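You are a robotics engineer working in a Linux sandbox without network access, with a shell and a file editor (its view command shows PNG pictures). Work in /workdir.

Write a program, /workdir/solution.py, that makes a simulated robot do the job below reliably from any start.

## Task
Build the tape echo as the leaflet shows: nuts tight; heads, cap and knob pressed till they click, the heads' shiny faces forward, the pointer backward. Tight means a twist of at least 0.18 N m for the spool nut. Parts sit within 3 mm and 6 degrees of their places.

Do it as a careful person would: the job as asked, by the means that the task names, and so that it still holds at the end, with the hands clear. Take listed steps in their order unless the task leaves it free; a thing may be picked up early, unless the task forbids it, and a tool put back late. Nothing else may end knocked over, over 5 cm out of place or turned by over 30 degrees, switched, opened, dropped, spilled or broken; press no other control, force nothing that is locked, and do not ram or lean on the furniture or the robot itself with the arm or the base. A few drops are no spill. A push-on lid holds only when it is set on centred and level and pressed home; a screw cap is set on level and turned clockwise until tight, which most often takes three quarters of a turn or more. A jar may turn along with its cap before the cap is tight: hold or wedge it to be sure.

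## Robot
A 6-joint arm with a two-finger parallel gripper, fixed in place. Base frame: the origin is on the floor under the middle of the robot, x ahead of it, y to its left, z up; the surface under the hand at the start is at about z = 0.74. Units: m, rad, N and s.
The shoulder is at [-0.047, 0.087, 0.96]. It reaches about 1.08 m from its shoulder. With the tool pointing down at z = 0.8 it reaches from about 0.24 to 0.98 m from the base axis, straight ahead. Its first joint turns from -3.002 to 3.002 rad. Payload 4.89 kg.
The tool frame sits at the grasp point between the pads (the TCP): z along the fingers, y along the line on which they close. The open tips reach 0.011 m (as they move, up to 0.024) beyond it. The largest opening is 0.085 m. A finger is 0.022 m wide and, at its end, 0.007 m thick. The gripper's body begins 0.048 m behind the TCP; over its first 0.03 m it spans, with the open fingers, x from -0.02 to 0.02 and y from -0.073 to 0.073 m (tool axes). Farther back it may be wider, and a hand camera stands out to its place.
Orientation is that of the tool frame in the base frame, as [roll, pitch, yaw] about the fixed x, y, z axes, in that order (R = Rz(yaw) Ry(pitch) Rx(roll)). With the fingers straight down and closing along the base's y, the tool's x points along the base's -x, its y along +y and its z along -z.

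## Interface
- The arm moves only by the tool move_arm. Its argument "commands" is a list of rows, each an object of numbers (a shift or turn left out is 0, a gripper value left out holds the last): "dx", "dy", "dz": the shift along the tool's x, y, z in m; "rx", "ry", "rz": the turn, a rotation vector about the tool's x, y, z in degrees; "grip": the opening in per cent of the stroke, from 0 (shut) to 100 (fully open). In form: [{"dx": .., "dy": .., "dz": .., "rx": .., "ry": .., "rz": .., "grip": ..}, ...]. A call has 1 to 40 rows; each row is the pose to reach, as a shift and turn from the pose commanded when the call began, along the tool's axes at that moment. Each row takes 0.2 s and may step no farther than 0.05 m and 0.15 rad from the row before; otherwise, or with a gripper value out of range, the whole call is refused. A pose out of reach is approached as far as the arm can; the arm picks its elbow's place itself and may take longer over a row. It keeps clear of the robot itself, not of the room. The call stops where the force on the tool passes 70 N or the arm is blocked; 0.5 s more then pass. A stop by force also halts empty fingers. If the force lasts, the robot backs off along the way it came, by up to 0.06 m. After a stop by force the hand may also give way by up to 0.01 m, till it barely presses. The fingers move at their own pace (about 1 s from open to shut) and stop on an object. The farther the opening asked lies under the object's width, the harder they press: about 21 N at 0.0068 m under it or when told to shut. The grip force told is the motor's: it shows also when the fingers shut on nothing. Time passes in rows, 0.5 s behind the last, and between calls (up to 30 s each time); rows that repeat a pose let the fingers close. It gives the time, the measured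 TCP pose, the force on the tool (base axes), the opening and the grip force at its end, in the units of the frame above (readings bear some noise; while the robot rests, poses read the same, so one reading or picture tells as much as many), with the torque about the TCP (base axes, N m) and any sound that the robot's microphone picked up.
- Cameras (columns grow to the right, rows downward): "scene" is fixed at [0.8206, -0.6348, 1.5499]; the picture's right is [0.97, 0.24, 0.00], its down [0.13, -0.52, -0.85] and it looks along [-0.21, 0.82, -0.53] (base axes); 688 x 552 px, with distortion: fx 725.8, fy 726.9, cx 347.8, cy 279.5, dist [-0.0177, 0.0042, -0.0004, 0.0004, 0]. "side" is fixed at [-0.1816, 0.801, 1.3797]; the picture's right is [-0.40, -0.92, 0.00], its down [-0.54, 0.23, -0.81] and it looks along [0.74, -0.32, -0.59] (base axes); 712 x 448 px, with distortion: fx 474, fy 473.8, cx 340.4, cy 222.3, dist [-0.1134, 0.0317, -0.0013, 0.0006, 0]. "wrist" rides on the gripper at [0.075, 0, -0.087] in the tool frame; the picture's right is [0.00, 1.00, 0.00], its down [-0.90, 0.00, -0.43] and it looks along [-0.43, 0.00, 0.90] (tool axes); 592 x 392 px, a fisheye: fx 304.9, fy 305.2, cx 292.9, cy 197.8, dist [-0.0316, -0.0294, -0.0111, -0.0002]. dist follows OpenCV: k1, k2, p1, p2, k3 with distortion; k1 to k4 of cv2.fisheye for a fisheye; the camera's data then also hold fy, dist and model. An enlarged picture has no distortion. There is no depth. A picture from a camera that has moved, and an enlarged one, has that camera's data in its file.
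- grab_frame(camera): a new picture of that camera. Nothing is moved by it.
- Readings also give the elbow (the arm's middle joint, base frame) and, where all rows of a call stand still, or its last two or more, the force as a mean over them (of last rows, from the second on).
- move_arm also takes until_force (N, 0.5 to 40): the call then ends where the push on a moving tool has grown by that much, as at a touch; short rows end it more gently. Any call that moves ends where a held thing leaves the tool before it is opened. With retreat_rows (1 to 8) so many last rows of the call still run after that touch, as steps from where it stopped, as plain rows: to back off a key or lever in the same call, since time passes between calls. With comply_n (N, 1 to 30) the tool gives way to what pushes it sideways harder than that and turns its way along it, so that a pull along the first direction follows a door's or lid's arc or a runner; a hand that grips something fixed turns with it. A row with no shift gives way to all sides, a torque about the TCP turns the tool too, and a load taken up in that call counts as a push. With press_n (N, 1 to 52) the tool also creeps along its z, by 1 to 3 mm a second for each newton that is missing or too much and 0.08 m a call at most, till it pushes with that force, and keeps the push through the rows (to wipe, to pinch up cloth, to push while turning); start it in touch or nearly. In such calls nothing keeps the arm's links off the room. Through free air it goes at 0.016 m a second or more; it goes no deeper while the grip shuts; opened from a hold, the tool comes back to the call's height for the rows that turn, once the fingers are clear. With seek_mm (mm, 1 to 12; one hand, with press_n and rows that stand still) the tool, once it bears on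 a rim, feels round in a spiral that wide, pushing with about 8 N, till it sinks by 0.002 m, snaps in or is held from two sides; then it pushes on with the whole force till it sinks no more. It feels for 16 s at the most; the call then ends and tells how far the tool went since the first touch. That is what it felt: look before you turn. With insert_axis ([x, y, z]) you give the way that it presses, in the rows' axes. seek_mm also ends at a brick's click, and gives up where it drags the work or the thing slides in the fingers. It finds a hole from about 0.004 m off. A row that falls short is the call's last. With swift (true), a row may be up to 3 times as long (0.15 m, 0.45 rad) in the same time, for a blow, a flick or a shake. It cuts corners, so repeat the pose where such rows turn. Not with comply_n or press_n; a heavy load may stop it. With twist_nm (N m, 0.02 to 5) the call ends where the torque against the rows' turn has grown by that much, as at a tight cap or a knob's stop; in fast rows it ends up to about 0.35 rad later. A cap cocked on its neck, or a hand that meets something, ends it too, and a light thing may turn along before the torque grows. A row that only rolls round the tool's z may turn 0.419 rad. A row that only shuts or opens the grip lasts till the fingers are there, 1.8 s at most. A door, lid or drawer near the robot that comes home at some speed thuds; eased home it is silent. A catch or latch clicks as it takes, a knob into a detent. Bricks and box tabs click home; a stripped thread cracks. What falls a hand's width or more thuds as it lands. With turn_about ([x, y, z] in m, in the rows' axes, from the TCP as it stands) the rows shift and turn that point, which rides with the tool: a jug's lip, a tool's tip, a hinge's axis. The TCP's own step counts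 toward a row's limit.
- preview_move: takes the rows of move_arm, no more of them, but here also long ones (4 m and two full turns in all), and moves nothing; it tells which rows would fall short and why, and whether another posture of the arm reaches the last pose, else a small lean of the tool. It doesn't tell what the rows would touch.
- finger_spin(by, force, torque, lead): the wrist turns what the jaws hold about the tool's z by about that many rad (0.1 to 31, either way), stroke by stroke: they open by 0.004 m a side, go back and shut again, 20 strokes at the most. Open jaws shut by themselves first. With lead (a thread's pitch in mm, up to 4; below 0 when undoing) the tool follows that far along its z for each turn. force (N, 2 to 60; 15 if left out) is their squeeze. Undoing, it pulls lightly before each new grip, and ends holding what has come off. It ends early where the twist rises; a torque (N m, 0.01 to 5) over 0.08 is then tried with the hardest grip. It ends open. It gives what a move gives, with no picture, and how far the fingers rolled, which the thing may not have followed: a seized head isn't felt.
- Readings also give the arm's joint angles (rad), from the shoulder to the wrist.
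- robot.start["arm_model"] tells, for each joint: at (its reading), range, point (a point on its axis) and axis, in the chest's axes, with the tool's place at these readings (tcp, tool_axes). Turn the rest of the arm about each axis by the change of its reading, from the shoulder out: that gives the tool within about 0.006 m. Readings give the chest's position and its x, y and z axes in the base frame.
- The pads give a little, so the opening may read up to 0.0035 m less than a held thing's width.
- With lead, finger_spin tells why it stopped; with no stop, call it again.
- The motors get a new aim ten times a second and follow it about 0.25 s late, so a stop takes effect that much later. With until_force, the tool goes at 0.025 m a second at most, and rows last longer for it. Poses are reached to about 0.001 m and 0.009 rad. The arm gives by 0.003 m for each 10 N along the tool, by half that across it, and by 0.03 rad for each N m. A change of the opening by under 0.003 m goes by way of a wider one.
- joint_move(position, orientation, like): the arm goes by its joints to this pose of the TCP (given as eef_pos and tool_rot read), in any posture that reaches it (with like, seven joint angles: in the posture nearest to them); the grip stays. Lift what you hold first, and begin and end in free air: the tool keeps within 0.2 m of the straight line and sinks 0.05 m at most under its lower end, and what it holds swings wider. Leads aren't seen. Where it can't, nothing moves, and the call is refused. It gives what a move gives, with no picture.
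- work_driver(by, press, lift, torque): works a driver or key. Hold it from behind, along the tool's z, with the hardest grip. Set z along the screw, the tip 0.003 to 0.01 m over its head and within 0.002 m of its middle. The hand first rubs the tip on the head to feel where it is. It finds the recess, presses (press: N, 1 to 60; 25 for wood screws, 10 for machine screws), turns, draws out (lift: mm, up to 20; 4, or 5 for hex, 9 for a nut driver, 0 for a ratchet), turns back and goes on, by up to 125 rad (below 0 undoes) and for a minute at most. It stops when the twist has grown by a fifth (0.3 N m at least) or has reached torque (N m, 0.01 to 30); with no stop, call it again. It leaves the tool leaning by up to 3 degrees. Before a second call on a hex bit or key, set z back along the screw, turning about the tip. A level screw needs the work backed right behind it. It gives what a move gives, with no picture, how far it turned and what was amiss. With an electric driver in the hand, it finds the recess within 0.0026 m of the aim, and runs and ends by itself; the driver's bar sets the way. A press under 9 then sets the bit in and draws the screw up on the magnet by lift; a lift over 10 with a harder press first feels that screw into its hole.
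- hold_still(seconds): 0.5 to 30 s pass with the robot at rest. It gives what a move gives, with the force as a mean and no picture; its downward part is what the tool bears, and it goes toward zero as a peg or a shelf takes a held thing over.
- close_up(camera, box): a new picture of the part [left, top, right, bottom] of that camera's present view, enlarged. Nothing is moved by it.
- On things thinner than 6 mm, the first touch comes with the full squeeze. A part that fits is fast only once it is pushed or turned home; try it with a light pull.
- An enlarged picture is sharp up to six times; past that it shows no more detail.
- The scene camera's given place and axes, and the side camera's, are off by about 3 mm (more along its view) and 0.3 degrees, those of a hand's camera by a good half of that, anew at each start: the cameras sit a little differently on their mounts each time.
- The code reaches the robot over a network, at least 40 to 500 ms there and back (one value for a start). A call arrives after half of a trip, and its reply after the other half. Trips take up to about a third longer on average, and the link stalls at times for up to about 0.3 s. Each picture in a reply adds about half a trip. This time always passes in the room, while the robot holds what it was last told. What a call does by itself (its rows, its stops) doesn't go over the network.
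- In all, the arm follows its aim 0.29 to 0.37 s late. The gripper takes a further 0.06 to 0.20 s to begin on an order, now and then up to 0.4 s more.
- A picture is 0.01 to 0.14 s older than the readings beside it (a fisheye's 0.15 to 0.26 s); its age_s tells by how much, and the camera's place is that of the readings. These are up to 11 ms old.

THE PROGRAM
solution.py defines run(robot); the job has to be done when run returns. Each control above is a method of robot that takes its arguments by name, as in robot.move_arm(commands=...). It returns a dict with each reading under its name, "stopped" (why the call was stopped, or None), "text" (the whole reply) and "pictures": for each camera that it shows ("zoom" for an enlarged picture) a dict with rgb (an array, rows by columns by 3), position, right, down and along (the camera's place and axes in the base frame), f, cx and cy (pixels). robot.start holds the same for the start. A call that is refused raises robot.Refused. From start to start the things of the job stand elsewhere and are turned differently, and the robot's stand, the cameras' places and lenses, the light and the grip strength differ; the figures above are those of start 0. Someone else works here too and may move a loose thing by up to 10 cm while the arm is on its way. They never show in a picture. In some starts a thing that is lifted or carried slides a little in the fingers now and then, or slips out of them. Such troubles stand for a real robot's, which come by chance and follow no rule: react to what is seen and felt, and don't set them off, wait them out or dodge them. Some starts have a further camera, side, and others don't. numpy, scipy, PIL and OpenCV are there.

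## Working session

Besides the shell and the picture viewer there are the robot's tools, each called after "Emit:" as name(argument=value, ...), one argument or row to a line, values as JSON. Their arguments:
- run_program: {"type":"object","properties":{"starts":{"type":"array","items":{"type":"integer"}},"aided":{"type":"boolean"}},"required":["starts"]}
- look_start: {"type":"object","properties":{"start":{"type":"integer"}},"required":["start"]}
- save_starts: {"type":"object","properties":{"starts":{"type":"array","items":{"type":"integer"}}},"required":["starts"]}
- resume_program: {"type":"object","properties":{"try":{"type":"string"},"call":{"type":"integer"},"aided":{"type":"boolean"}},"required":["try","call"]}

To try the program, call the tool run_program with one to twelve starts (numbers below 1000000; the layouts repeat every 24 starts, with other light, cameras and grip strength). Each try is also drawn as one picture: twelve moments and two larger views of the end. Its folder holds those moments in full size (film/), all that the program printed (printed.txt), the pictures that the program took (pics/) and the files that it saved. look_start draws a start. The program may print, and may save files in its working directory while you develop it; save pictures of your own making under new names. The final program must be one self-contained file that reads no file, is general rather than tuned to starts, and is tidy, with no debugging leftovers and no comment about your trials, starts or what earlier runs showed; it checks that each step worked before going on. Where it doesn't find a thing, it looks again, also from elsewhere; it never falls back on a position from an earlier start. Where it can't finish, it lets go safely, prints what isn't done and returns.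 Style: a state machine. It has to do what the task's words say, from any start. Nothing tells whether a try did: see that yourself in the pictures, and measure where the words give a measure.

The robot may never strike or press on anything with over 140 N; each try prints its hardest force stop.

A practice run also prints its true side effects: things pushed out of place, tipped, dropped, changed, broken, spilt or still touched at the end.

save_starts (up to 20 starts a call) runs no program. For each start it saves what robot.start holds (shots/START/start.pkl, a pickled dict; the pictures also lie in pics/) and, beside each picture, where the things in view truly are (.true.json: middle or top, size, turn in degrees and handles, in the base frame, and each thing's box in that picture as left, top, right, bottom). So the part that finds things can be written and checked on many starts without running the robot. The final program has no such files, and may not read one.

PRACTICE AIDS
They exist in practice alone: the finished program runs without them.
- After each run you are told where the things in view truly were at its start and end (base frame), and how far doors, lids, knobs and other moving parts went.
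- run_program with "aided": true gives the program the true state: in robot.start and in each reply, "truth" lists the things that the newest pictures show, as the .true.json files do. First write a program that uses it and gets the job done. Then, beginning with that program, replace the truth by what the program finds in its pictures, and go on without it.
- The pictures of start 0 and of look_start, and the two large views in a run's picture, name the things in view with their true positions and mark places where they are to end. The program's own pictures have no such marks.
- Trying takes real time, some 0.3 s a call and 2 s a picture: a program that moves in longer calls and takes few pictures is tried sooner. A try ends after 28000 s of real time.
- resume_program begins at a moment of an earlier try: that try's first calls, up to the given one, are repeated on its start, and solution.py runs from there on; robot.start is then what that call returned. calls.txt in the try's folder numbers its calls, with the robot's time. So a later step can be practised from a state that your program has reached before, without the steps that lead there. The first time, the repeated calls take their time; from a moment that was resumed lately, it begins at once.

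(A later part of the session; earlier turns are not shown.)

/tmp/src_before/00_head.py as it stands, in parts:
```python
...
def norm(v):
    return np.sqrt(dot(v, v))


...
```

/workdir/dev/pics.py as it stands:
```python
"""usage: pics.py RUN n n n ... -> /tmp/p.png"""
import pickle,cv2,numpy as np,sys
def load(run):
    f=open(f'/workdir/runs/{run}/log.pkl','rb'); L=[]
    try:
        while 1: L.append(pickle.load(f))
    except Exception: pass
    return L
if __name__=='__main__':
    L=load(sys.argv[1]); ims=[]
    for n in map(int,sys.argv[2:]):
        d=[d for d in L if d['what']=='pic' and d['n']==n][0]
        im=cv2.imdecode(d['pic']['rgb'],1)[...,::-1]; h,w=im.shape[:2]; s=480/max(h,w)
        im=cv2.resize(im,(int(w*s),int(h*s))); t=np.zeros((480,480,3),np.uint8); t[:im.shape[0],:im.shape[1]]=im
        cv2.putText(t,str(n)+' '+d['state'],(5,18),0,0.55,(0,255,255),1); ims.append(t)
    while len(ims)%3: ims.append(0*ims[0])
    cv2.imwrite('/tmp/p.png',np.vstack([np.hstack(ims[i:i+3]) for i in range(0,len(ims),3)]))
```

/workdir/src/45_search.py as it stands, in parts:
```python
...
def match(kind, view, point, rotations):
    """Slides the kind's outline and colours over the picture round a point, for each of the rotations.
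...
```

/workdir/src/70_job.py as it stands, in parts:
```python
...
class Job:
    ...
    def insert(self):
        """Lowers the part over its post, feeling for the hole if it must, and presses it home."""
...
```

```bash
cd /workdir; for s in 1 19 21 15; do echo == $s; grep -n "LETTING\|GIVEUP\|thud\|Traceback\|REFUSED" runs/021_start$s/log.txt | cut -c1-150 | grep -v "move_" ; grep -c "left the tool" runs/021_start$s/log.txt; done; sed -n 1,400p runs/021_start1/log.txt | grep -v "move_\|picture" | cut -c1-190 | sed -n 18,75p
```

```text
== 1
73:   LETTING FALL erase head [-95.3, -58.8, 70.5]
559:   GIVEUP erase head at -48, -50 mm on the deck
577:   LETTING FALL record head [-144.1, 2.8, 78.9]
709:   LETTING FALL play head [10.8, -138.9, 76.3]
801:   LETTING FALL head cover [-12.1, -68.8, 83.6]
940:   GIVEUP head cover at -18, -50 mm on the deck
1052:   LETTING FALL capstan sleeve [76.3, -46.0, 75.7]
1196:   GIVEUP capstan sleeve at 66, -22 mm on the deck
1
== 19
73:   LETTING FALL erase head [-44.1, -76.8, 80.9]
386:   LETTING FALL guide roller [147.8, -8.9, 69.8]
534:   LETTING FALL roller cap [82.6, -64.6, 75.8]
566:   LETTING FALL roller cap [80.8, -88.4, 76.8]
794:   LETTING FALL spool nut [-64.0, 56.5, 84.3]
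1106:   GIVEUP spool nut at 78, 46 mm on the deck
1123:   LETTING FALL speed knob [117.3, 45.9, 76.8]
1182:   LETTING FALL speed knob [-0.4, 51.9, 78.9]
0
== 21
75:   LETTING FALL erase head [-114.7, -49.4, 81.5]
324:   LETTING FALL play head [-124.9, -103.1, 76.0]
486:   LETTING FALL guide roller [134.7, -96.1, 72.8]
582:   LETTING FALL guide roller [155.1, 36.6, 81.4]
719:   LETTING FALL capstan sleeve [125.7, -8.9, 71.7]
843:   LETTING FALL roller cap [25.2, -85.6, 68.4]
892:   LETTING FALL roller cap [58.6, -54.0, 83.8]
994:   LETTING FALL full spool [-109.2, 42.3, 73.5]
1107:   GIVEUP full spool at -78, 46 mm on the deck
1154:   LETTING FALL empty spool [116.0, 5.4, 74.2]
1299:   LETTING FALL spool nut [5.7, 69.9, 69.5]
1750:   GIVEUP spool nut at 78, 46 mm on the deck
1796:   LETTING FALL speed knob [3.8, 40.3, 79.1]
2080:   GIVEUP speed knob at 0, 50 mm on the deck
2
== 15
313:   LETTING FALL capstan sleeve [92.3, -32.5, 74.4]
403:   LETTING FALL pinch roller [115.2, -15.1, 72.9]
464:   LETTING FALL roller cap [183.1, -4.9, 73.3]
521:   LETTING FALL roller cap [131.4, 16.0, 70.8]
601:   LETTING FALL full spool [-94.9, 44.9, 83.9]
682:   LETTING FALL empty spool [161.2, 12.0, 73.5]
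741:   LETTING FALL spool nut [-169.5, 90.5, 78.1]
971:   LETTING FALL speed knob [51.5, 26.0, 84.3]
1061:   LETTING FALL speed knob [-8.1, -14.4, 71.3]
0
   found roller cap sc 0.57 w 0.291 at [411.8, 28.6, -53.0] tilt 90.0 yaw 172.1 | err [3.9, 0.1, -0.0] true tilt 87 yaw 76
CHOOSE  [real 167 s, robot 64 s]
INSPECT erase head [real 167 s, robot 64 s]
   recognise erase head sc 0.58 w 0.437 at [-367.0, -87.8, -39.5] tilt 0.0 yaw 5.7 | err [1.0, -1.0, 0.5] true tilt 0 yaw 5
   recognise erase head sc 0.42 w 0.306 at [-367.0, -87.5, -39.5] tilt 0.0 yaw -174.3 | err [1.2, -0.7, 0.5] true tilt 0 yaw 5
PICK erase head [real 203 s, robot 99 s]
   grasp direct True tool tilt 0 tip [0.0, 0.0, 4.0] width 22.0 open 34.0 goal [-367.0, -87.7, -22.3]
   fresh erase head sc 0.75 w 0.538 at [-367.6, -87.5, -39.5] tilt 0.0 yaw 5.1 | err [0.8, -0.3, 0.5] true tilt 0 yaw 5
   LETTING FALL erase head [-95.3, -58.8, 70.5]
RECOVER erase head [real 245 s, robot 128 s]
CHOOSE erase head [real 252 s, robot 134 s]
SEARCH erase head [real 252 s, robot 134 s]
   found erase head sc 0.71 w 0.437 at [-90.0, -120.1, -53.0] tilt 90.0 yaw 179.9 | err [0.5, -1.1, -0.0] true tilt 90 yaw 117
   found roller cap sc 0.54 w 0.285 at [-49.2, -82.4, 9.0] tilt 90.0 yaw -94.0 | err [-400.0, 248.6, 62.0] true tilt 87 yaw 76
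   found record head sc 0.42 w 0.280 at [-17.5, -52.4, 8.9] tilt 90.0 yaw -163.1 | err [126.6, -337.7, 48.9] true tilt 0 yaw 146
   found spool nut sc 0.44 w 0.267 at [-5.3, -85.8, 13.0] tilt 90.0 yaw 83.6 | err [-283.5, 50.0, 57.0] true tilt 0 yaw 66
   found play head sc 0.39 w 0.264 at [10.6, -52.8, 10.5] tilt 180.0 yaw -179.8 | err [91.2, 67.1, 62.5] true tilt 0 yaw 1
   found spool nut sc 0.39 w 0.251 at [-13.0, 1.9, 13.0] tilt 90.0 yaw -88.5 | err [-226.7, 117.4, 57.0] true tilt 0 yaw 66
   found speed knob sc 0.36 w 0.234 at [-80.2, 37.6, 15.2] tilt 32.9 yaw 26.1 | err [-316.8, 241.3, 56.2] true tilt 0 yaw 132
   found guide roller sc 0.33 w 0.213 at [11.9, 7.4, 9.5] tilt 5.6 yaw 45.1 | err [0.7, 182.6, 63.5] true tilt 0 yaw -137
   found guide roller sc 0.35 w 0.208 at [-216.6, 113.7, -48.9] tilt 33.4 yaw 44.3 | err [-85.1, 419.6, 5.1] true tilt 0 yaw -137
INSPECT erase head [real 370 s, robot 142 s]
   recognise erase head sc 0.57 w 0.403 at [-90.2, -119.2, -53.1] tilt 90.0 yaw 112.8 | err [1.0, -0.3, -0.0] true tilt 90 yaw 117
   recognise erase head sc 0.57 w 0.390 at [-90.1, -118.9, -53.1] tilt 90.0 yaw -67.2 | err [1.2, -0.2, -0.0] true tilt 90 yaw 117
   recognise erase head sc 0.34 w 0.254 at [-89.9, -120.5, -51.5] tilt 0.0 yaw 81.7 | err [0.3, -1.5, 1.5] true tilt 90 yaw 117
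   recognise erase head sc 0.36 w 0.253 at [-90.0, -120.6, -53.1] tilt 90.0 yaw 176.6 | err [0.1, -1.4, -0.0] true tilt 90 yaw 117
   recognise erase head sc 0.65 w 0.439 at [-90.2, -119.3, -53.1] tilt 90.0 yaw 126.5 | err [0.9, -0.3, -0.1] true tilt 90 yaw 117
   recognise erase head sc 0.63 w 0.424 at [-90.2, -119.0, -53.1] tilt 90.0 yaw -53.5 | err [1.2, -0.1, -0.1] true tilt 90 yaw 117
PICK erase head [real 439 s, robot 199 s]
INSPECT erase head [real 441 s, robot 199 s]
   recognise play head sc 0.63 w 0.452 at [-4.6, -164.9, -51.5] tilt 0.0 yaw -0.2 | err [1.0, -1.2, 0.5] true tilt 0 yaw 1
   recognise play head sc 0.47 w 0.315 at [-4.8, -163.7, -51.5] tilt 180.0 yaw -179.1 | err [1.6, -0.2, 0.5] true tilt 0 yaw 1
PICK erase head [real 455 s, robot 212 s]
   grasp direct False tool tilt 0 tip [0.0, 0.0, 4.0] width 17.9 open 29.9 goal [-4.6, -164.8, -34.1]
   fresh play head sc 0.61 w 0.440 at [-4.5, -165.0, -51.5] tilt 0.0 yaw -0.3 | err [1.0, -1.3, 0.5] true tilt 0 yaw 1
SET_DOWN erase head [real 472 s, robot 227 s]
   in_hand play head sc 0.37 w 0.252 at [-0.2, -180.8, -27.3] tilt 0.3 yaw -4.9 | err [0.8, 0.5, -1.3] true tilt 0 yaw -5
     change [0.5, 0.0, 0.6] [-0.1, 0.1, -0.0]
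CHOOSE erase head [real 492 s, robot 240 s]
INSPECT erase head [real 492 s, robot 240 s]
   recognise erase head sc 0.57 w 0.403 at [-90.0, -119.4, -53.1] tilt 90.0 yaw 90.6 | err [1.0, -0.6, -0.0] true tilt 90 yaw 117
   recognise erase head sc 0.57 w 0.388 at [-89.9, -119.2, -53.1] tilt 90.0 yaw -89.4 | err [1.2, -0.4, -0.0] true tilt 90 yaw 117
   recognise erase head sc 0.64 w 0.443 at [-90.1, -119.3, -53.0] tilt 90.0 yaw -19.4 | err [0.9, -0.4, -0.0] true tilt 90 yaw 117
   recognise erase head sc 0.62 w 0.428 at [-90.1, -119.0, -53.0] tilt 90.0 yaw 160.6 | err [1.2, -0.3, -0.0] true tilt 90 yaw 117
   recognise erase head sc 0.68 w 0.458 at [-90.2, -119.4, -53.1] tilt 90.0 yaw 113.9 | err [0.8, -0.4, -0.0] true tilt 90 yaw 117
   recognise erase head sc 0.65 w 0.441 at [-90.2, -119.1, -53.1] tilt 90.0 yaw -66.1 | err [1.1, -0.3, -0.0] true tilt 90 yaw 117
PICK erase head [real 529 s, robot 263 s]
INSPECT erase head [real 531 s, robot 263 s]
   recognise play head sc 0.63 w 0.478 at [0.9, -180.7, -51.5] tilt 0.0 yaw -5.0 | err [0.6, -0.2, 0.5] true tilt 0 yaw -5
   recognise play head sc 0.52 w 0.364 at [0.9, -179.6, -51.5] tilt 180.0 yaw 174.9 | err [1.5, 0.5, 0.5] true tilt 0 yaw -5
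PICK erase head [real 543 s, robot 277 s]
   grasp direct False tool tilt 0 tip [-0.0, -0.0, 4.0] width 17.9 open 29.9 goal [0.9, -180.7, -34.8]
   fresh play head sc 0.62 w 0.438 at [1.3, -181.0, -52.2] tilt 0.3 yaw -5.9 | err [0.7, -0.7, -0.2] true tilt 0 yaw -5
SET_DOWN erase head [real 561 s, robot 293 s]
   in_hand play head sc 0.34 w 0.229 at [-0.3, -180.2, -27.3] tilt 0.5 yaw -5.0 | err [0.2, 0.0, -0.3] true tilt 0 yaw -5
     change [0.2, -0.0, -0.0] [-0.1, 0.2, -0.0]
CHOOSE erase head [real 581 s, robot 305 s]
INSPECT erase head [real 581 s, robot 305 s]
```

```bash
cd /workdir; cat > dev/drops.py <<'E'
import sys,re; sys.path.insert(0,'/workdir/dev')
from pics import load
import numpy as np
for run in sys.argv[1:]:
    L={d['n']:d for d in load(run) if d['what']=='pic'}; lines=open(f'/workdir/runs/{run}/log.txt').read().split('\n')
    for i,l in enumerate(lines):
        m=re.match(r'\s+LETTING FALL (.*) \[',l); 
        if 'left the tool' in l:
            m=re.match(r'\w+ (.*) \[real',[x for x in lines[:i] if re.match('[A-Z]',x)][-1])
        if not m: continue
        name=m.group(1); n0=max([int(x.split()[1]) for x in lines[:i] if x.startswith('    picture')])
        before=[t['centre'] for k in range(1,n0+1) for t in L[k]['truth'] if t['name']==name]
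        for n in range(n0+1,n0+30):
            if n not in L: break
            T=[t for t in L[n]['truth'] if t['name']==name and min(np.linalg.norm(np.array(before)-t['centre'],axis=1))>.002]
            if T:
                p,R=L[n]['deck']; print(run,'line',i+1,'REAL' if 'left' in l else '',name,'pic',n,((np.array(T[0]['centre'])-p)@R*1000).round().tolist(),'tilt',T[0]['tilt']); break
E
python3 dev/drops.py 021_start1 021_start19 021_start21 021_start15
```

```text
021_start1 line 73  erase head pic 23 [-91.0, -120.0, -53.0] tilt 90
021_start1 line 577  record head pic 123 [-178.0, 2.0, -41.0] tilt 90
021_start1 line 618 REAL record head pic 130 [-176.0, 0.0, -41.0] tilt 90
021_start1 line 709  play head pic 146 [-6.0, -180.0, -51.0] tilt 90
021_start1 line 801  head cover pic 162 [-15.0, -76.0, 1.0] tilt 30
021_start1 line 1052  capstan sleeve pic 227 [69.0, -46.0, 34.0] tilt 32
021_start19 line 73  erase head pic 23 [-43.0, -77.0, 9.0] tilt 90
021_start19 line 386  guide roller pic 75 [238.0, 53.0, -40.0] tilt 90
021_start19 line 534  roller cap pic 100 [119.0, -207.0, -53.0] tilt 87
021_start19 line 566  roller cap pic 105 [-42.0, -202.0, -53.0] tilt 90
021_start19 line 794  spool nut pic 143 [-19.0, 111.0, -44.0] tilt 106
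021_start19 line 1123  speed knob pic 230 [215.0, -36.0, -37.0] tilt 96
021_start19 line 1182  speed knob pic 241 [36.0, 42.0, 9.0] tilt 0
021_start21 line 75  erase head pic 23 [-108.0, -35.0, 11.0] tilt 180
021_start21 line 164 REAL erase head pic 38 [-215.0, -41.0, -39.0] tilt 0
021_start21 line 324  play head pic 64 [-153.0, -183.0, -52.0] tilt 90
021_start21 line 486  guide roller pic 92 [112.0, -252.0, -51.0] tilt 90
021_start21 line 582  guide roller pic 108 [163.0, 13.0, -39.0] tilt 90
021_start21 line 719  capstan sleeve pic 131 [197.0, 85.0, -41.0] tilt 90
021_start21 line 843  roller cap pic 151 [24.0, -172.0, -54.0] tilt 0
021_start21 line 892  roller cap pic 160 [63.0, -74.0, 10.0] tilt 90
021_start21 line 994  full spool pic 178 [-156.0, -57.0, -21.0] tilt 90
021_start21 line 1154  empty spool pic 230 [98.0, 35.0, 24.0] tilt 41
021_start21 line 1299  spool nut pic 246 [33.0, 105.0, -43.0] tilt 166
021_start21 line 1768 REAL speed knob pic 340 [3.0, -16.0, 14.0] tilt 96
021_start21 line 1796  speed knob pic 340 [3.0, -16.0, 14.0] tilt 96
021_start15 line 313  capstan sleeve pic 64 [102.0, -63.0, 8.0] tilt 90
021_start15 line 403  pinch roller pic 79 [164.0, -53.0, -42.0] tilt 180
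021_start15 line 464  roller cap pic 89 [170.0, 43.0, -41.0] tilt 87
021_start15 line 521  roller cap pic 99 [114.0, 23.0, 7.0] tilt 0
021_start15 line 601  full spool pic 114 [-112.0, 46.0, 10.0] tilt 9
021_start15 line 682  empty spool pic 128 [171.0, 23.0, -44.0] tilt 0
021_start15 line 741  spool nut pic 138 [-179.0, 89.0, -44.0] tilt 180
021_start15 line 971  speed knob pic 165 [16.0, -5.0, 9.0] tilt 180
021_start15 line 1061  speed knob pic 182 [5.0, 6.0, 9.0] tilt 0
```

```bash
cd /workdir; python3 dev/pics.py 021_start1 23 25 26 162 227 228; cp /tmp/p.png /tmp/p1.png; sed -n 800,830p runs/021_start1/log.txt | cut -c1-200; sed -n 1050,1100p runs/021_start1/log.txt | grep -v "move_" | cut -c1-200
```

```text
    1391.7 move_ comma=2 -> [-12.1, -68.8, 83.6] F [-0.06, 0.15, -0.55] Tz -0.01 gap 34.0 g 24.9 q6 2.72 
   LETTING FALL head cover [-12.1, -68.8, 83.6]
    1393.3 move_ comma=1 -> [-12.1, -68.8, 83.6] F [-0.08, -0.01, 0.11] Tz 0.01 gap 53.9 g 0.1 q6 2.72 
    1394.9 move_ comma=3 -> [-12.1, -68.8, 83.6] F [0.06, -0.09, 0.17] Tz 0.01 gap 53.9 g 0.0 q6 2.72 
    1397.0 move_ comma=1 -> [-12.1, -68.8, 83.6] F [0.27, 0.18, -0.05] Tz 0.02 gap 0.1 g 18.7 q6 2.72 
RECOVER head cover [real 2188 s, robot 1397 s]
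    1398.4 move_ comma=2 -> [-12.1, -68.8, 83.6] F [0.19, 0.16, -0.08] Tz 0.03 gap 0.1 g 18.5 q6 2.72 
    1400.3 move_ comma=1 -> [-12.1, -68.8, 83.6] F [0.01, -0.11, 0.28] Tz -0.01 gap 37.7 g 0.2 q6 2.72 
CHECK head cover [real 2192 s, robot 1400 s]
    picture 162
   on_post head cover sc 0.03 w 0.025 at [-18.0, -50.0, 23.0] tilt 0.0 yaw -0.5 | err [16.0, 20.3, 22.0] true tilt 30 yaw 90
    1409.0 move_ comma=29 -> [-6.8, -60.8, 122.3] F [-0.08, -0.29, -0.34] Tz 0.0 gap 85.2 g 0.0 q6 -1.05 
    picture 163
   on_post head cover sc 0.05 w 0.048 at [-18.0, -50.0, 23.5] tilt 0.0 yaw 0.1 | err [16.0, 20.4, 22.5] true tilt 30 yaw 90
    1414.4 move_ comma=15 -> [-27.7, -60.9, 123.1] F [0.03, -0.05, 0.1] Tz 0.01 gap 85.2 g 0.1 q6 0.71 
    picture 164
   on_post head cover sc 0.06 w 0.054 at [-18.0, -50.0, 30.2] tilt 0.0 yaw -0.1 | err [16.0, 20.4, 29.2] true tilt 30 yaw 90
CHOOSE head cover [real 2212 s, robot 1414 s]
SEARCH head cover [real 2212 s, robot 1414 s]
    1419.8 move_ comma=13 -> [95.6, -79.6, 219.8] F [-0.36, 0.01, 0.27] Tz 0.03 gap 85.2 g 0.1 q6 1.36 
    picture 165
    1423.3 move_ comma=9 -> [-17.6, -50.2, 249.1] F [-0.56, 0.22, 0.12] Tz 0.01 gap 85.2 g 0.0 q6 1.20 
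    picture 166
   found roller cap sc 0.58 w 0.313 at [-40.9, -83.2, 9.0] tilt 90.0 yaw 167.0 | err [-394.8, 242.2, 62.0] true tilt 87 yaw 76
   found speed knob sc 0.47 w 0.304 at [-15.3, -25.2, 14.0] tilt 90.0 yaw 106.9 | err [-315.6, 150.9, 55.0] true tilt 0 yaw 132
   found guide roller sc 0.39 w 0.247 at [-14.2, -4.5, 11.5] tilt 18.0 yaw 43.7 | err [-26.2, 192.8, 65.5] true tilt 0 yaw -137
   found spool nut sc 0.40 w 0.238 at [-138.5, 85.8, 13.0] tilt 90.0 yaw -82.6 | err [165.2, -100.4, 57.0] true tilt 0 yaw 11
   found guide roller sc 0.36 w 0.237 at [15.0, -73.4, 13.1] tilt 33.5 yaw 49.3 | err [-54.4, 123.5, 67.2] true tilt 0 yaw -137
   found spool nut sc 0.36 w 0.201 at [-176.5, 117.5, -49.0] tilt 90.0 yaw 107.2 | err [160.9, -51.2, -5.0] true tilt 0 yaw 11
    1456.8 move_ comma=9 -> [54.1, -30.0, 219.6] F [0.04, -0.01, 0.13] Tz 0.0 gap 85.2 g 0.0 q6 1.45 
    picture 167
   LETTING FALL capstan sleeve [76.3, -46.0, 75.7]
RECOVER capstan sleeve [real 3357 s, robot 1990 s]
CHECK capstan sleeve [real 3361 s, robot 1993 s]
    picture 227
   on_post capstan sleeve sc 0.00 w 0.000 at [66.0, -22.0, 12.6] tilt 0.0 yaw -0.0 | err [15.1, 19.6, -21.4] true tilt 32 yaw 1
    picture 228
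   on_post capstan sleeve sc 0.09 w 0.046 at [66.0, -22.0, 13.0] tilt 0.0 yaw 0.0 | err [15.1, 19.6, -21.0] true tilt 32 yaw 1
    picture 229
   on_post capstan sleeve sc 0.07 w 0.041 at [66.0, -22.0, 12.6] tilt 0.0 yaw 0.0 | err [15.1, 19.6, -21.4] true tilt 32 yaw 1
CHOOSE capstan sleeve [real 3383 s, robot 2006 s]
SEARCH capstan sleeve [real 3383 s, robot 2006 s]
    picture 230
    picture 231
   found roller cap sc 0.60 w 0.318 at [9.0, -71.6, 9.0] tilt 90.0 yaw 171.4 | err [-351.3, 215.0, 62.0] true tilt 87 yaw 76
   found speed knob sc 0.49 w 0.309 at [-11.9, -24.1, 14.0] tilt 90.0 yaw -1.6 | err [-312.4, 149.3, 55.0] true tilt 0 yaw 132
   found spool nut sc 0.37 w 0.230 at [-50.5, -75.5, 6.0] tilt 0.0 yaw 45.4 | err [113.0, -276.6, 50.0] true tilt 0 yaw 10
   found spool nut sc 0.38 w 0.227 at [5.4, 10.2, 9.5] tilt 32.5 yaw 49.3 | err [-207.8, 110.2, 53.5] true tilt 0 yaw 66
   found pinch roller sc 0.34 w 0.213 at [-72.2, 44.0, 12.5] tilt 18.3 yaw 43.9 | err [-233.6, 278.1, 54.5] true tilt 0 yaw 49
   found capstan sleeve sc 0.37 w 0.209 at [77.3, -47.3, 11.9] tilt 32.8 yaw 48.0 | err [5.1, -6.3, -22.1] true tilt 32 yaw 1
    picture 232
    picture 233
   found speed knob sc 0.52 w 0.320 at [-11.7, -25.8, 14.0] tilt 90.0 yaw -0.9 | err [-313.5, 147.9, 55.0] true tilt 0 yaw 132
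   found roller cap sc 0.54 w 0.286 at [15.4, 4.0, 9.0] tilt 90.0 yaw -94.0 | err [-293.2, 263.8, 62.0] true tilt 87 yaw 76
   found spool nut sc 0.44 w 0.260 at [-10.6, -4.1, 9.5] tilt 32.7 yaw 49.1 | err [-229.3, 111.5, 53.5] true tilt 0 yaw 66
   found spool nut sc 0.37 w 0.221 at [-71.0, -116.9, -49.0] tilt 90.0 yaw 160.3 | err [69.2, -291.3, -5.0] true tilt 0 yaw 10
    picture 234
    picture 235
   found speed knob sc 0.55 w 0.349 at [-15.6, -26.0, 14.0] tilt 90.0 yaw -2.4 | err [-316.3, 150.6, 55.0] true tilt 0 yaw 132
   found capstan sleeve sc 0.62 w 0.332 at [89.2, -48.9, 8.0] tilt 90.0 yaw -178.8 | err [12.3, -15.9, -26.0] true tilt 32 yaw 1
   found roller cap sc 0.56 w 0.298 at [11.2, 4.0, 9.0] tilt 90.0 yaw -97.8 | err [-296.2, 266.7, 62.0] true tilt 87 yaw 76
   found pinch roller sc 0.43 w 0.268 at [-7.3, -114.7, -46.5] tilt 90.0 yaw -3.0 | err [-300.4, 120.2, -4.5] true tilt 0 yaw 49
   found spool nut sc 0.42 w 0.249 at [-12.1, -4.4, 9.6] tilt 32.8 yaw 50.6 | err [-230.5, 112.3, 53.6] true tilt 0 yaw 66
   found spool nut sc 0.39 w 0.230 at [-45.1, -74.7, 6.5] tilt 3.4 yaw 45.1 | err [117.3, -279.9, 50.5] true tilt 0 yaw 10
INSPECT capstan sleeve [real 3641 s, robot 2089 s]
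    picture 236
```

View /tmp/p1.png

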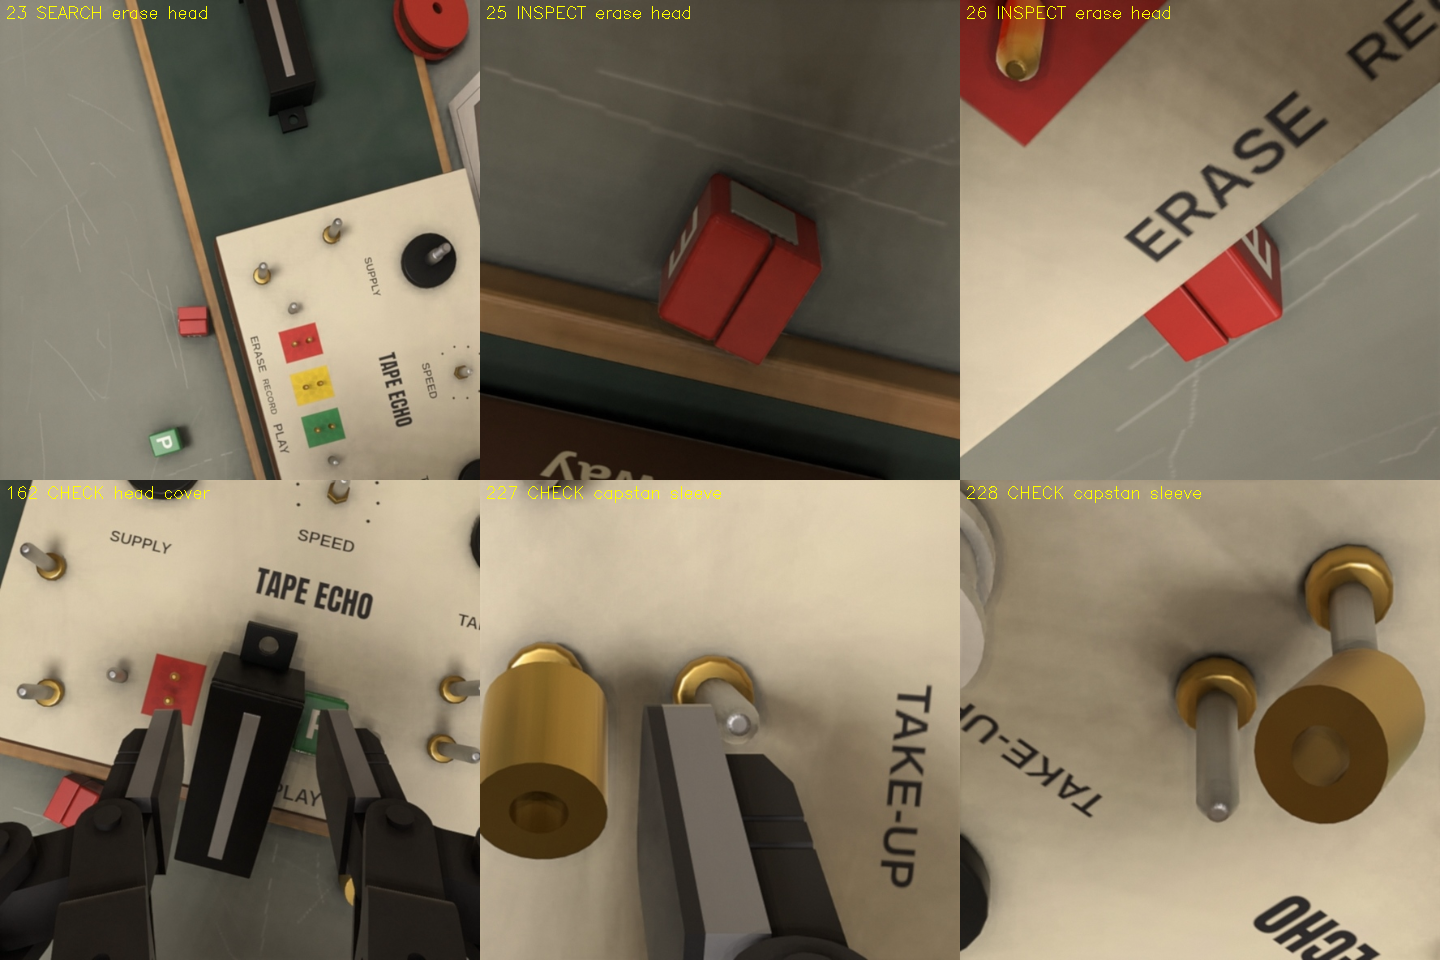

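```bash
cd /workdir; sed -n 794,900p runs/021_start19/log.txt | grep -v "move_" | grep -v "found [^s]" | cut -c1-170 | head -50; echo ....; sed -n 1299,1345p runs/021_start21/log.txt | grep -v "move_"| grep -v "found [^s]" | cut -c1-170; echo ....;  sed -n 1796,1880p runs/021_start21/log.txt | grep -v "found [^s]" | cut -c1-190
```

```text
   LETTING FALL spool nut [-64.0, 56.5, 84.3]
RECOVER spool nut [real 2074 s, robot 1168 s]
CHECK spool nut [real 2077 s, robot 1171 s]
    picture 143
   on_post spool nut sc 0.00 w 0.002 at [-78.0, 46.0, 27.6] tilt 180.0 yaw 0.0 | err [-87.6, -4.1, 71.2] true tilt 106 yaw 36
    picture 144
   on_post spool nut sc 0.03 w 0.017 at [-78.0, 46.0, 39.2] tilt 0.0 yaw -0.0 | err [-87.6, -4.1, 82.8] true tilt 106 yaw 36
    picture 145
   on_post spool nut sc 0.03 w 0.020 at [-78.0, 46.0, 39.0] tilt 0.0 yaw -0.0 | err [-87.6, -4.1, 82.6] true tilt 106 yaw 36
CHOOSE spool nut [real 2095 s, robot 1183 s]
SEARCH spool nut [real 2095 s, robot 1183 s]
    picture 146
    picture 147
   found spool nut sc 0.54 w 0.317 at [2.4, 4.2, 13.0] tilt 90.0 yaw 92.7 | err [-60.5, -90.5, 56.6] true tilt 106 yaw 36
   found speed knob sc 0.45 w 0.281 at [-13.0, 111.8, -48.0] tilt 90.0 yaw -138.7 | err [-142.1, 256.3, -7.4] true tilt 0 yaw -73
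   found spool nut sc 0.46 w 0.225 at [-1.4, -71.8, 13.0] tilt 90.0 yaw -79.8 | err [-117.0, -141.5, 56.6] true tilt 106 yaw 36
INSPECT spool nut [real 2135 s, robot 1191 s]
    picture 148
   recognise spool nut sc 0.20 w 0.123 at [0.9, 15.8, 9.8] tilt 34.3 yaw 40.0 | err [-53.4, -81.3, 53.4] true tilt 106 yaw 36
   recognise spool nut sc 0.18 w 0.113 at [10.2, 1.6, 13.0] tilt 90.0 yaw 96.5 | err [-56.9, -97.9, 56.6] true tilt 106 yaw 36
    picture 149
   recognise spool nut sc 0.23 w 0.146 at [0.2, 4.0, 13.0] tilt 90.0 yaw 80.2 | err [-62.2, -89.1, 56.6] true tilt 106 yaw 36
   recognise spool nut sc 0.20 w 0.121 at [-4.8, -0.2, 9.6] tilt 33.3 yaw 44.2 | err [-68.7, -88.5, 53.2] true tilt 106 yaw 36
    picture 150
   recognise spool nut sc 0.23 w 0.138 at [1.1, 8.3, 9.9] tilt 35.1 yaw 45.1 | err [-58.5, -86.7, 53.5] true tilt 106 yaw 36
   recognise spool nut sc 0.20 w 0.124 at [0.8, 5.4, 13.0] tilt 90.0 yaw 73.5 | err [-60.8, -88.5, 56.6] true tilt 106 yaw 36
    picture 151
   found speed knob sc 0.42 w 0.231 at [-42.6, 99.8, 10.0] tilt 4.7 yaw 65.4 | err [-171.5, 268.8, 50.6] true tilt 0 yaw -73
   found spool nut sc 0.33 w 0.191 at [-11.1, 109.3, -49.0] tilt 90.0 yaw -85.7 | err [4.5, -6.8, -5.4] true tilt 106 yaw 36
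CHOOSE spool nut [real 2196 s, robot 1238 s]
INSPECT spool nut [real 2196 s, robot 1238 s]
    picture 152
   recognise spool nut sc 0.73 w 0.467 at [-223.3, 11.7, -44.0] tilt 0.0 yaw 45.2 | err [0.5, 0.7, -0.4] true tilt 0 yaw -137
    picture 153
PICK spool nut [real 2209 s, robot 1250 s]
   grasp direct True tool tilt 0 tip [-0.0, 0.0, 3.5] width 26.0 open 38.0 goal [-223.3, 11.7, -23.0]
    picture 154
   fresh spool nut sc 0.71 w 0.453 at [-223.4, 11.7, -44.0] tilt 0.0 yaw 45.2 | err [0.4, 0.8, -0.4] true tilt 0 yaw -137
CARRY spool nut [real 2236 s, robot 1266 s]
    picture 155
   in_hand spool nut sc 0.83 w 0.485 at [-78.2, 45.9, 51.8] tilt 0.7 yaw 30.0 | err [0.2, -0.0, 0.5] true tilt 2 yaw -152
     change [0.3, -0.0, -0.7] [0.1, -0.2, 0.0]
INSERT spool nut [real 2249 s, robot 1270 s]
SCREW spool nut [real 2272 s, robot 1281 s]
....
   LETTING FALL spool nut [5.7, 69.9, 69.5]
RECOVER spool nut [real 3803 s, robot 2150 s]
CHOOSE spool nut [real 3806 s, robot 2153 s]
SEARCH spool nut [real 3806 s, robot 2153 s]
    picture 246
    picture 247
   found spool nut sc 0.68 w 0.425 at [32.0, 106.5, -44.0] tilt 180.0 yaw 45.2 | err [0.3, 1.1, -0.7] true tilt 166 yaw 66
   found speed knob sc 0.34 w 0.231 at [109.4, 98.5, 12.1] tilt 14.0 yaw -76.4 | err [2.5, 191.9, 52.4] true tilt 0 yaw 106
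INSPECT spool nut [real 3841 s, robot 2162 s]
    picture 248
   recognise spool nut sc 0.80 w 0.502 at [31.6, 106.9, -44.0] tilt 180.0 yaw 45.1 | err [0.2, 1.7, -0.7] true tilt 166 yaw 66
   recognise spool nut sc 0.74 w 0.419 at [31.6, 106.7, -44.0] tilt 0.0 yaw 44.7 | err [0.1, 1.6, -0.7] true tilt 166 yaw 66
    picture 249
   recognise spool nut sc 0.82 w 0.514 at [31.6, 106.8, -44.0] tilt 180.0 yaw 45.3 | err [0.2, 1.7, -0.7] true tilt 166 yaw 66
   recognise spool nut sc 0.76 w 0.432 at [31.6, 106.7, -44.0] tilt 0.0 yaw 44.4 | err [0.1, 1.6, -0.7] true tilt 166 yaw 66
    picture 250
   found spool nut sc 0.38 w 0.226 at [135.9, 110.8, -49.0] tilt 90.0 yaw -96.7 | err [77.0, -69.1, -5.7] true tilt 166 yaw 66
PICK spool nut [real 3880 s, robot 2190 s]
INSPECT spool nut [real 3882 s, robot 2190 s]
    picture 251
   recognise speed knob sc 0.80 w 0.579 at [243.5, -40.1, -41.0] tilt 0.0 yaw 106.1 | err [-0.3, -0.9, -0.7] true tilt 0 yaw 106
   recognise speed knob sc 0.46 w 0.283 at [242.5, -42.9, -41.0] tilt 180.0 yaw -15.9 | err [-3.0, -2.2, -0.7] true tilt 0 yaw 106
    picture 252
PICK spool nut [real 3897 s, robot 2204 s]
   grasp direct False tool tilt 0 tip [0.0, 0.0, 5.2] width 23.6 open 40.0 goal [243.5, -40.1, -21.1]
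    picture 253
   fresh speed knob sc 0.79 w 0.571 at [243.4, -40.0, -41.0] tilt 0.0 yaw 106.1 | err [-0.3, -0.8, -0.7] true tilt 0 yaw 106
SET_DOWN spool nut [real 3921 s, robot 2222 s]
    picture 254
....
   LETTING FALL speed knob [3.8, 40.3, 79.1]
    2865.6 move_ comma=1 -> [3.7, 40.4, 79.2] F [-0.12, -0.18, -0.04] Tz 0.0 gap 43.0 g 0.1 q6 1.84 
    2867.0 move_ comma=3 -> [3.8, 40.3, 79.1] F [-0.09, -0.08, -0.13] Tz 0.03 gap 43.0 g 0.1 q6 1.84 
    2868.7 move_ comma=1 -> [3.8, 40.3, 79.1] F [-0.12, -0.01, -0.04] Tz -0.02 gap 0.0 g 30.2 q6 1.84 
RECOVER speed knob [real 4896 s, robot 2869 s]
    2870.0 move_ comma=2 -> [3.8, 40.3, 79.1] F [0.09, 0.18, 0.09] Tz 0.05 gap 0.0 g 29.9 q6 1.84 
    2871.6 move_ comma=1 -> [3.8, 40.3, 79.1] F [0.17, 0.11, 0.2] Tz -0.06 gap 28.3 g 0.1 q6 1.84 
CHECK speed knob [real 4898 s, robot 2872 s]
    picture 340
   on_post speed knob sc 0.05 w 0.031 at [-0.0, 50.0, 18.7] tilt 0.0 yaw 0.2 | err [44.7, 48.7, 5.1] true tilt 96 yaw 85
    2879.3 move_ comma=26 -> [11.0, 39.3, 121.8] F [-0.09, -0.14, -0.1] Tz 0.03 gap 85.3 g 0.1 q6 -1.31 
    picture 341
   on_post speed knob sc 0.03 w 0.023 at [-0.0, 50.0, 22.5] tilt 0.0 yaw -0.1 | err [44.7, 48.7, 8.8] true tilt 96 yaw 85
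    2884.4 move_ comma=15 -> [-11.0, 39.7, 122.9] F [-0.02, -0.36, 0.22] Tz 0.01 gap 85.3 g 0.1 q6 0.42 
    picture 342
   on_post speed knob sc 0.03 w 0.019 at [-0.0, 50.0, 22.3] tilt 0.0 yaw 0.2 | err [44.7, 48.7, 8.6] true tilt 96 yaw 85
CHOOSE speed knob [real 4917 s, robot 2884 s]
SEARCH speed knob [real 4917 s, robot 2884 s]
    2889.3 move_ comma=13 -> [112.2, 19.7, 222.0] F [-0.49, -0.12, 0.25] Tz 0.0 gap 85.3 g 0.0 q6 1.17 
    picture 343
    2892.3 move_ comma=9 -> [1.5, 50.2, 251.2] F [-0.04, -0.2, 0.05] Tz -0.01 gap 85.3 g 0.0 q6 0.95 
    picture 344
   found speed knob sc 0.52 w 0.334 at [4.4, -15.2, 14.0] tilt 90.0 yaw -15.7 | err [1.8, -0.6, 0.3] true tilt 96 yaw 85
INSPECT speed knob [real 4935 s, robot 2892 s]
    2901.4 move_ comma=11 -> [6.8, -3.2, 124.7] F [-0.11, -0.1, -0.12] Tz -0.03 gap 85.3 g 0.1 q6 -0.17 
    picture 345
   recognise speed knob sc 0.51 w 0.296 at [2.3, -17.1, 14.0] tilt 90.0 yaw -1.1 | err [-1.0, -0.5, 0.3] true tilt 96 yaw 85
   recognise speed knob sc 0.47 w 0.284 at [2.2, -17.3, 14.0] tilt 90.0 yaw 97.6 | err [-1.2, -0.5, 0.3] true tilt 96 yaw 85
    2908.2 move_ comma=19 -> [18.7, -10.8, 124.1] F [-0.26, 0.09, 0.26] Tz 0.0 gap 85.3 g 0.0 q6 -2.48 
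    picture 346
   recognise speed knob sc 0.49 w 0.294 at [4.2, -15.8, 14.0] tilt 90.0 yaw 73.4 | err [1.3, -0.9, 0.3] true tilt 96 yaw 85
   recognise speed knob sc 0.39 w 0.252 at [5.1, -16.0, 14.5] tilt 27.6 yaw -32.4 | err [1.8, -1.6, 0.8] true tilt 96 yaw 85
    2920.1 move_ comma=36 -> [-5.6, -4.0, 124.1] F [0.19, 0.16, 0.09] Tz 0.02 gap 85.3 g 0.1 q6 2.17 
    picture 347
   recognise speed knob sc 0.52 w 0.330 at [1.5, -16.0, 13.9] tilt 90.0 yaw 114.6 | err [-0.8, 0.9, 0.2] true tilt 96 yaw 85
   recognise speed knob sc 0.37 w 0.271 at [5.6, -19.2, 9.0] tilt 0.0 yaw 118.3 | err [-0.1, -4.2, -4.7] true tilt 96 yaw 85
    picture 348
PICK speed knob [real 4974 s, robot 2920 s]
INSPECT speed knob [real 4982 s, robot 2920 s]
    2941.4 move_ comma=37 -> [-10.9, 64.3, 49.0] F [-0.01, -0.06, 0.05] Tz 0.01 gap 85.3 g 0.1 q6 -2.70 
    picture 349
   recognise spool nut sc 0.80 w 0.496 at [31.7, 106.8, -44.0] tilt 180.0 yaw 45.3 | err [0.3, 1.6, -0.7] true tilt 167 yaw 66
   recognise spool nut sc 0.73 w 0.415 at [31.7, 106.7, -44.0] tilt 0.0 yaw 45.2 | err [0.2, 1.5, -0.7] true tilt 167 yaw 66
    2944.2 move_ comma=4 -> [-10.9, 64.3, 49.0] F [-0.05, 0.11, -0.04] Tz 0.01 gap 85.3 g 0.0 q6 -2.70 
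    picture 350
   recognise spool nut sc 0.82 w 0.511 at [31.8, 106.8, -44.0] tilt 180.0 yaw 45.6 | err [0.3, 1.6, -0.7] true tilt 167 yaw 66
   recognise spool nut sc 0.75 w 0.427 at [31.8, 106.7, -44.0] tilt 0.0 yaw 45.4 | err [0.2, 1.5, -0.7] true tilt 167 yaw 66
    picture 351
PICK speed knob [real 5011 s, robot 2944 s]
INSPECT speed knob [real 5014 s, robot 2944 s]
    2956.9 move_ comma=22 -> [4.3, -3.3, 123.1] F [-0.08, -0.1, 0.13] Tz -0.01 gap 85.3 g 0.0 q6 -0.16 
    picture 352
   recognise speed knob sc 0.67 w 0.403 at [1.9, -16.8, 14.0] tilt 90.0 yaw 8.1 | err [-1.1, 0.0, 0.3] true tilt 96 yaw 85
   recognise speed knob sc 0.48 w 0.298 at [2.5, -15.4, 14.0] tilt 90.0 yaw 100.2 | err [0.4, 0.6, 0.3] true tilt 96 yaw 85
    2963.7 move_ comma=19 -> [15.3, -12.1, 123.2] F [-0.07, -0.21, 0.19] Tz -0.02 gap 85.3 g 0.1 q6 -2.47 
    picture 353
   recognise speed knob sc 0.46 w 0.282 at [3.6, -16.0, 14.0] tilt 90.0 yaw 74.3 | err [0.7, -0.6, 0.3] true tilt 96 yaw 85
   recognise speed knob sc 0.39 w 0.261 at [1.9, -15.9, 10.4] tilt 5.9 yaw -175.8 | err [-0.4, 0.7, -3.3] true tilt 96 yaw 85
    picture 354
PICK speed knob [real 5039 s, robot 2964 s]
INSPECT speed knob [real 5046 s, robot 2964 s]
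    2978.7 move_ comma=10 -> [-11.8, 64.5, 49.3] F [0.25, 0.01, 0.3] Tz 0.01 gap 85.3 g 0.1 q6 -2.70 
    picture 355
   recognise spool nut sc 0.80 w 0.503 at [31.5, 106.7, -44.0] tilt 180.0 yaw 45.2 | err [0.0, 1.7, -0.7] true tilt 167 yaw 66
   recognise spool nut sc 0.73 w 0.418 at [31.5, 106.5, -44.0] tilt 0.0 yaw 45.0 | err [-0.1, 1.6, -0.7] true tilt 167 yaw 66
    2981.1 move_ comma=4 -> [-11.7, 64.4, 49.3] F [-0.2, -0.13, -0.08] Tz 0.02 gap 85.3 g 0.1 q6 -2.70 
    picture 356
   recognise spool nut sc 0.82 w 0.514 at [31.4, 106.7, -44.0] tilt 180.0 yaw 45.5 | err [0.0, 1.7, -0.7] true tilt 167 yaw 66
   recognise spool nut sc 0.76 w 0.433 at [31.5, 106.5, -44.0] tilt 0.0 yaw 45.2 | err [-0.1, 1.6, -0.7] true tilt 167 yaw 66
    picture 357
PICK speed knob [real 5068 s, robot 2981 s]
INSPECT speed knob [real 5072 s, robot 2981 s]
    2994.2 move_ comma=22 -> [5.2, -4.5, 123.0] F [-0.14, -0.11, 0.24] Tz 0.01 gap 85.3 g 0.1 q6 -0.16 
    picture 358
   recognise speed knob sc 0.48 w 0.295 at [2.5, -15.9, 14.0] tilt 90.0 yaw 97.5 | err [-0.0, 0.2, 0.3] true tilt 96 yaw 85
   recognise speed knob sc 0.38 w 0.272 at [3.2, -8.8, 9.1] tilt 0.7 yaw -74.5 | err [5.5, 4.8, -4.5] true tilt 96 yaw 85
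    3001.0 move_ comma=19 -> [16.1, -13.0, 124.5] F [-0.1, -0.22, 0.2] Tz -0.01 gap 85.3 g 0.1 q6 -2.47 
    picture 359
   recognise speed knob sc 0.43 w 0.264 at [4.2, -15.9, 14.0] tilt 90.0 yaw -15.8 | err [1.2, -1.0, 0.3] true tilt 96 yaw 85
   recognise speed knob sc 0.40 w 0.261 at [5.2, -16.5, 15.1] tilt 32.6 yaw -29.8 | err [1.5, -2.1, 1.4] true tilt 96 yaw 85
    picture 360
PICK speed knob [real 5102 s, robot 3001 s]
INSPECT speed knob [real 5109 s, robot 3001 s]
    3015.3 move_ comma=10 -> [-11.5, 65.3, 47.9] F [0.31, 0.03, 0.13] Tz -0.02 gap 85.3 g 0.0 q6 -2.70 
    picture 361
```

```bash
cd /workdir; python3 dev/pics.py 021_start21 178 179 248 249 344 346; cp /tmp/p.png /tmp/p1.png; python3 dev/pics.py 021_start19 146 147 151; python3 -c "
import cv2,numpy as np; cv2.imwrite('/tmp/p1.png',np.vstack([cv2.imread('/tmp/p1.png'),cv2.imread('/tmp/p.png')]))"
```

```text
(no output)
```

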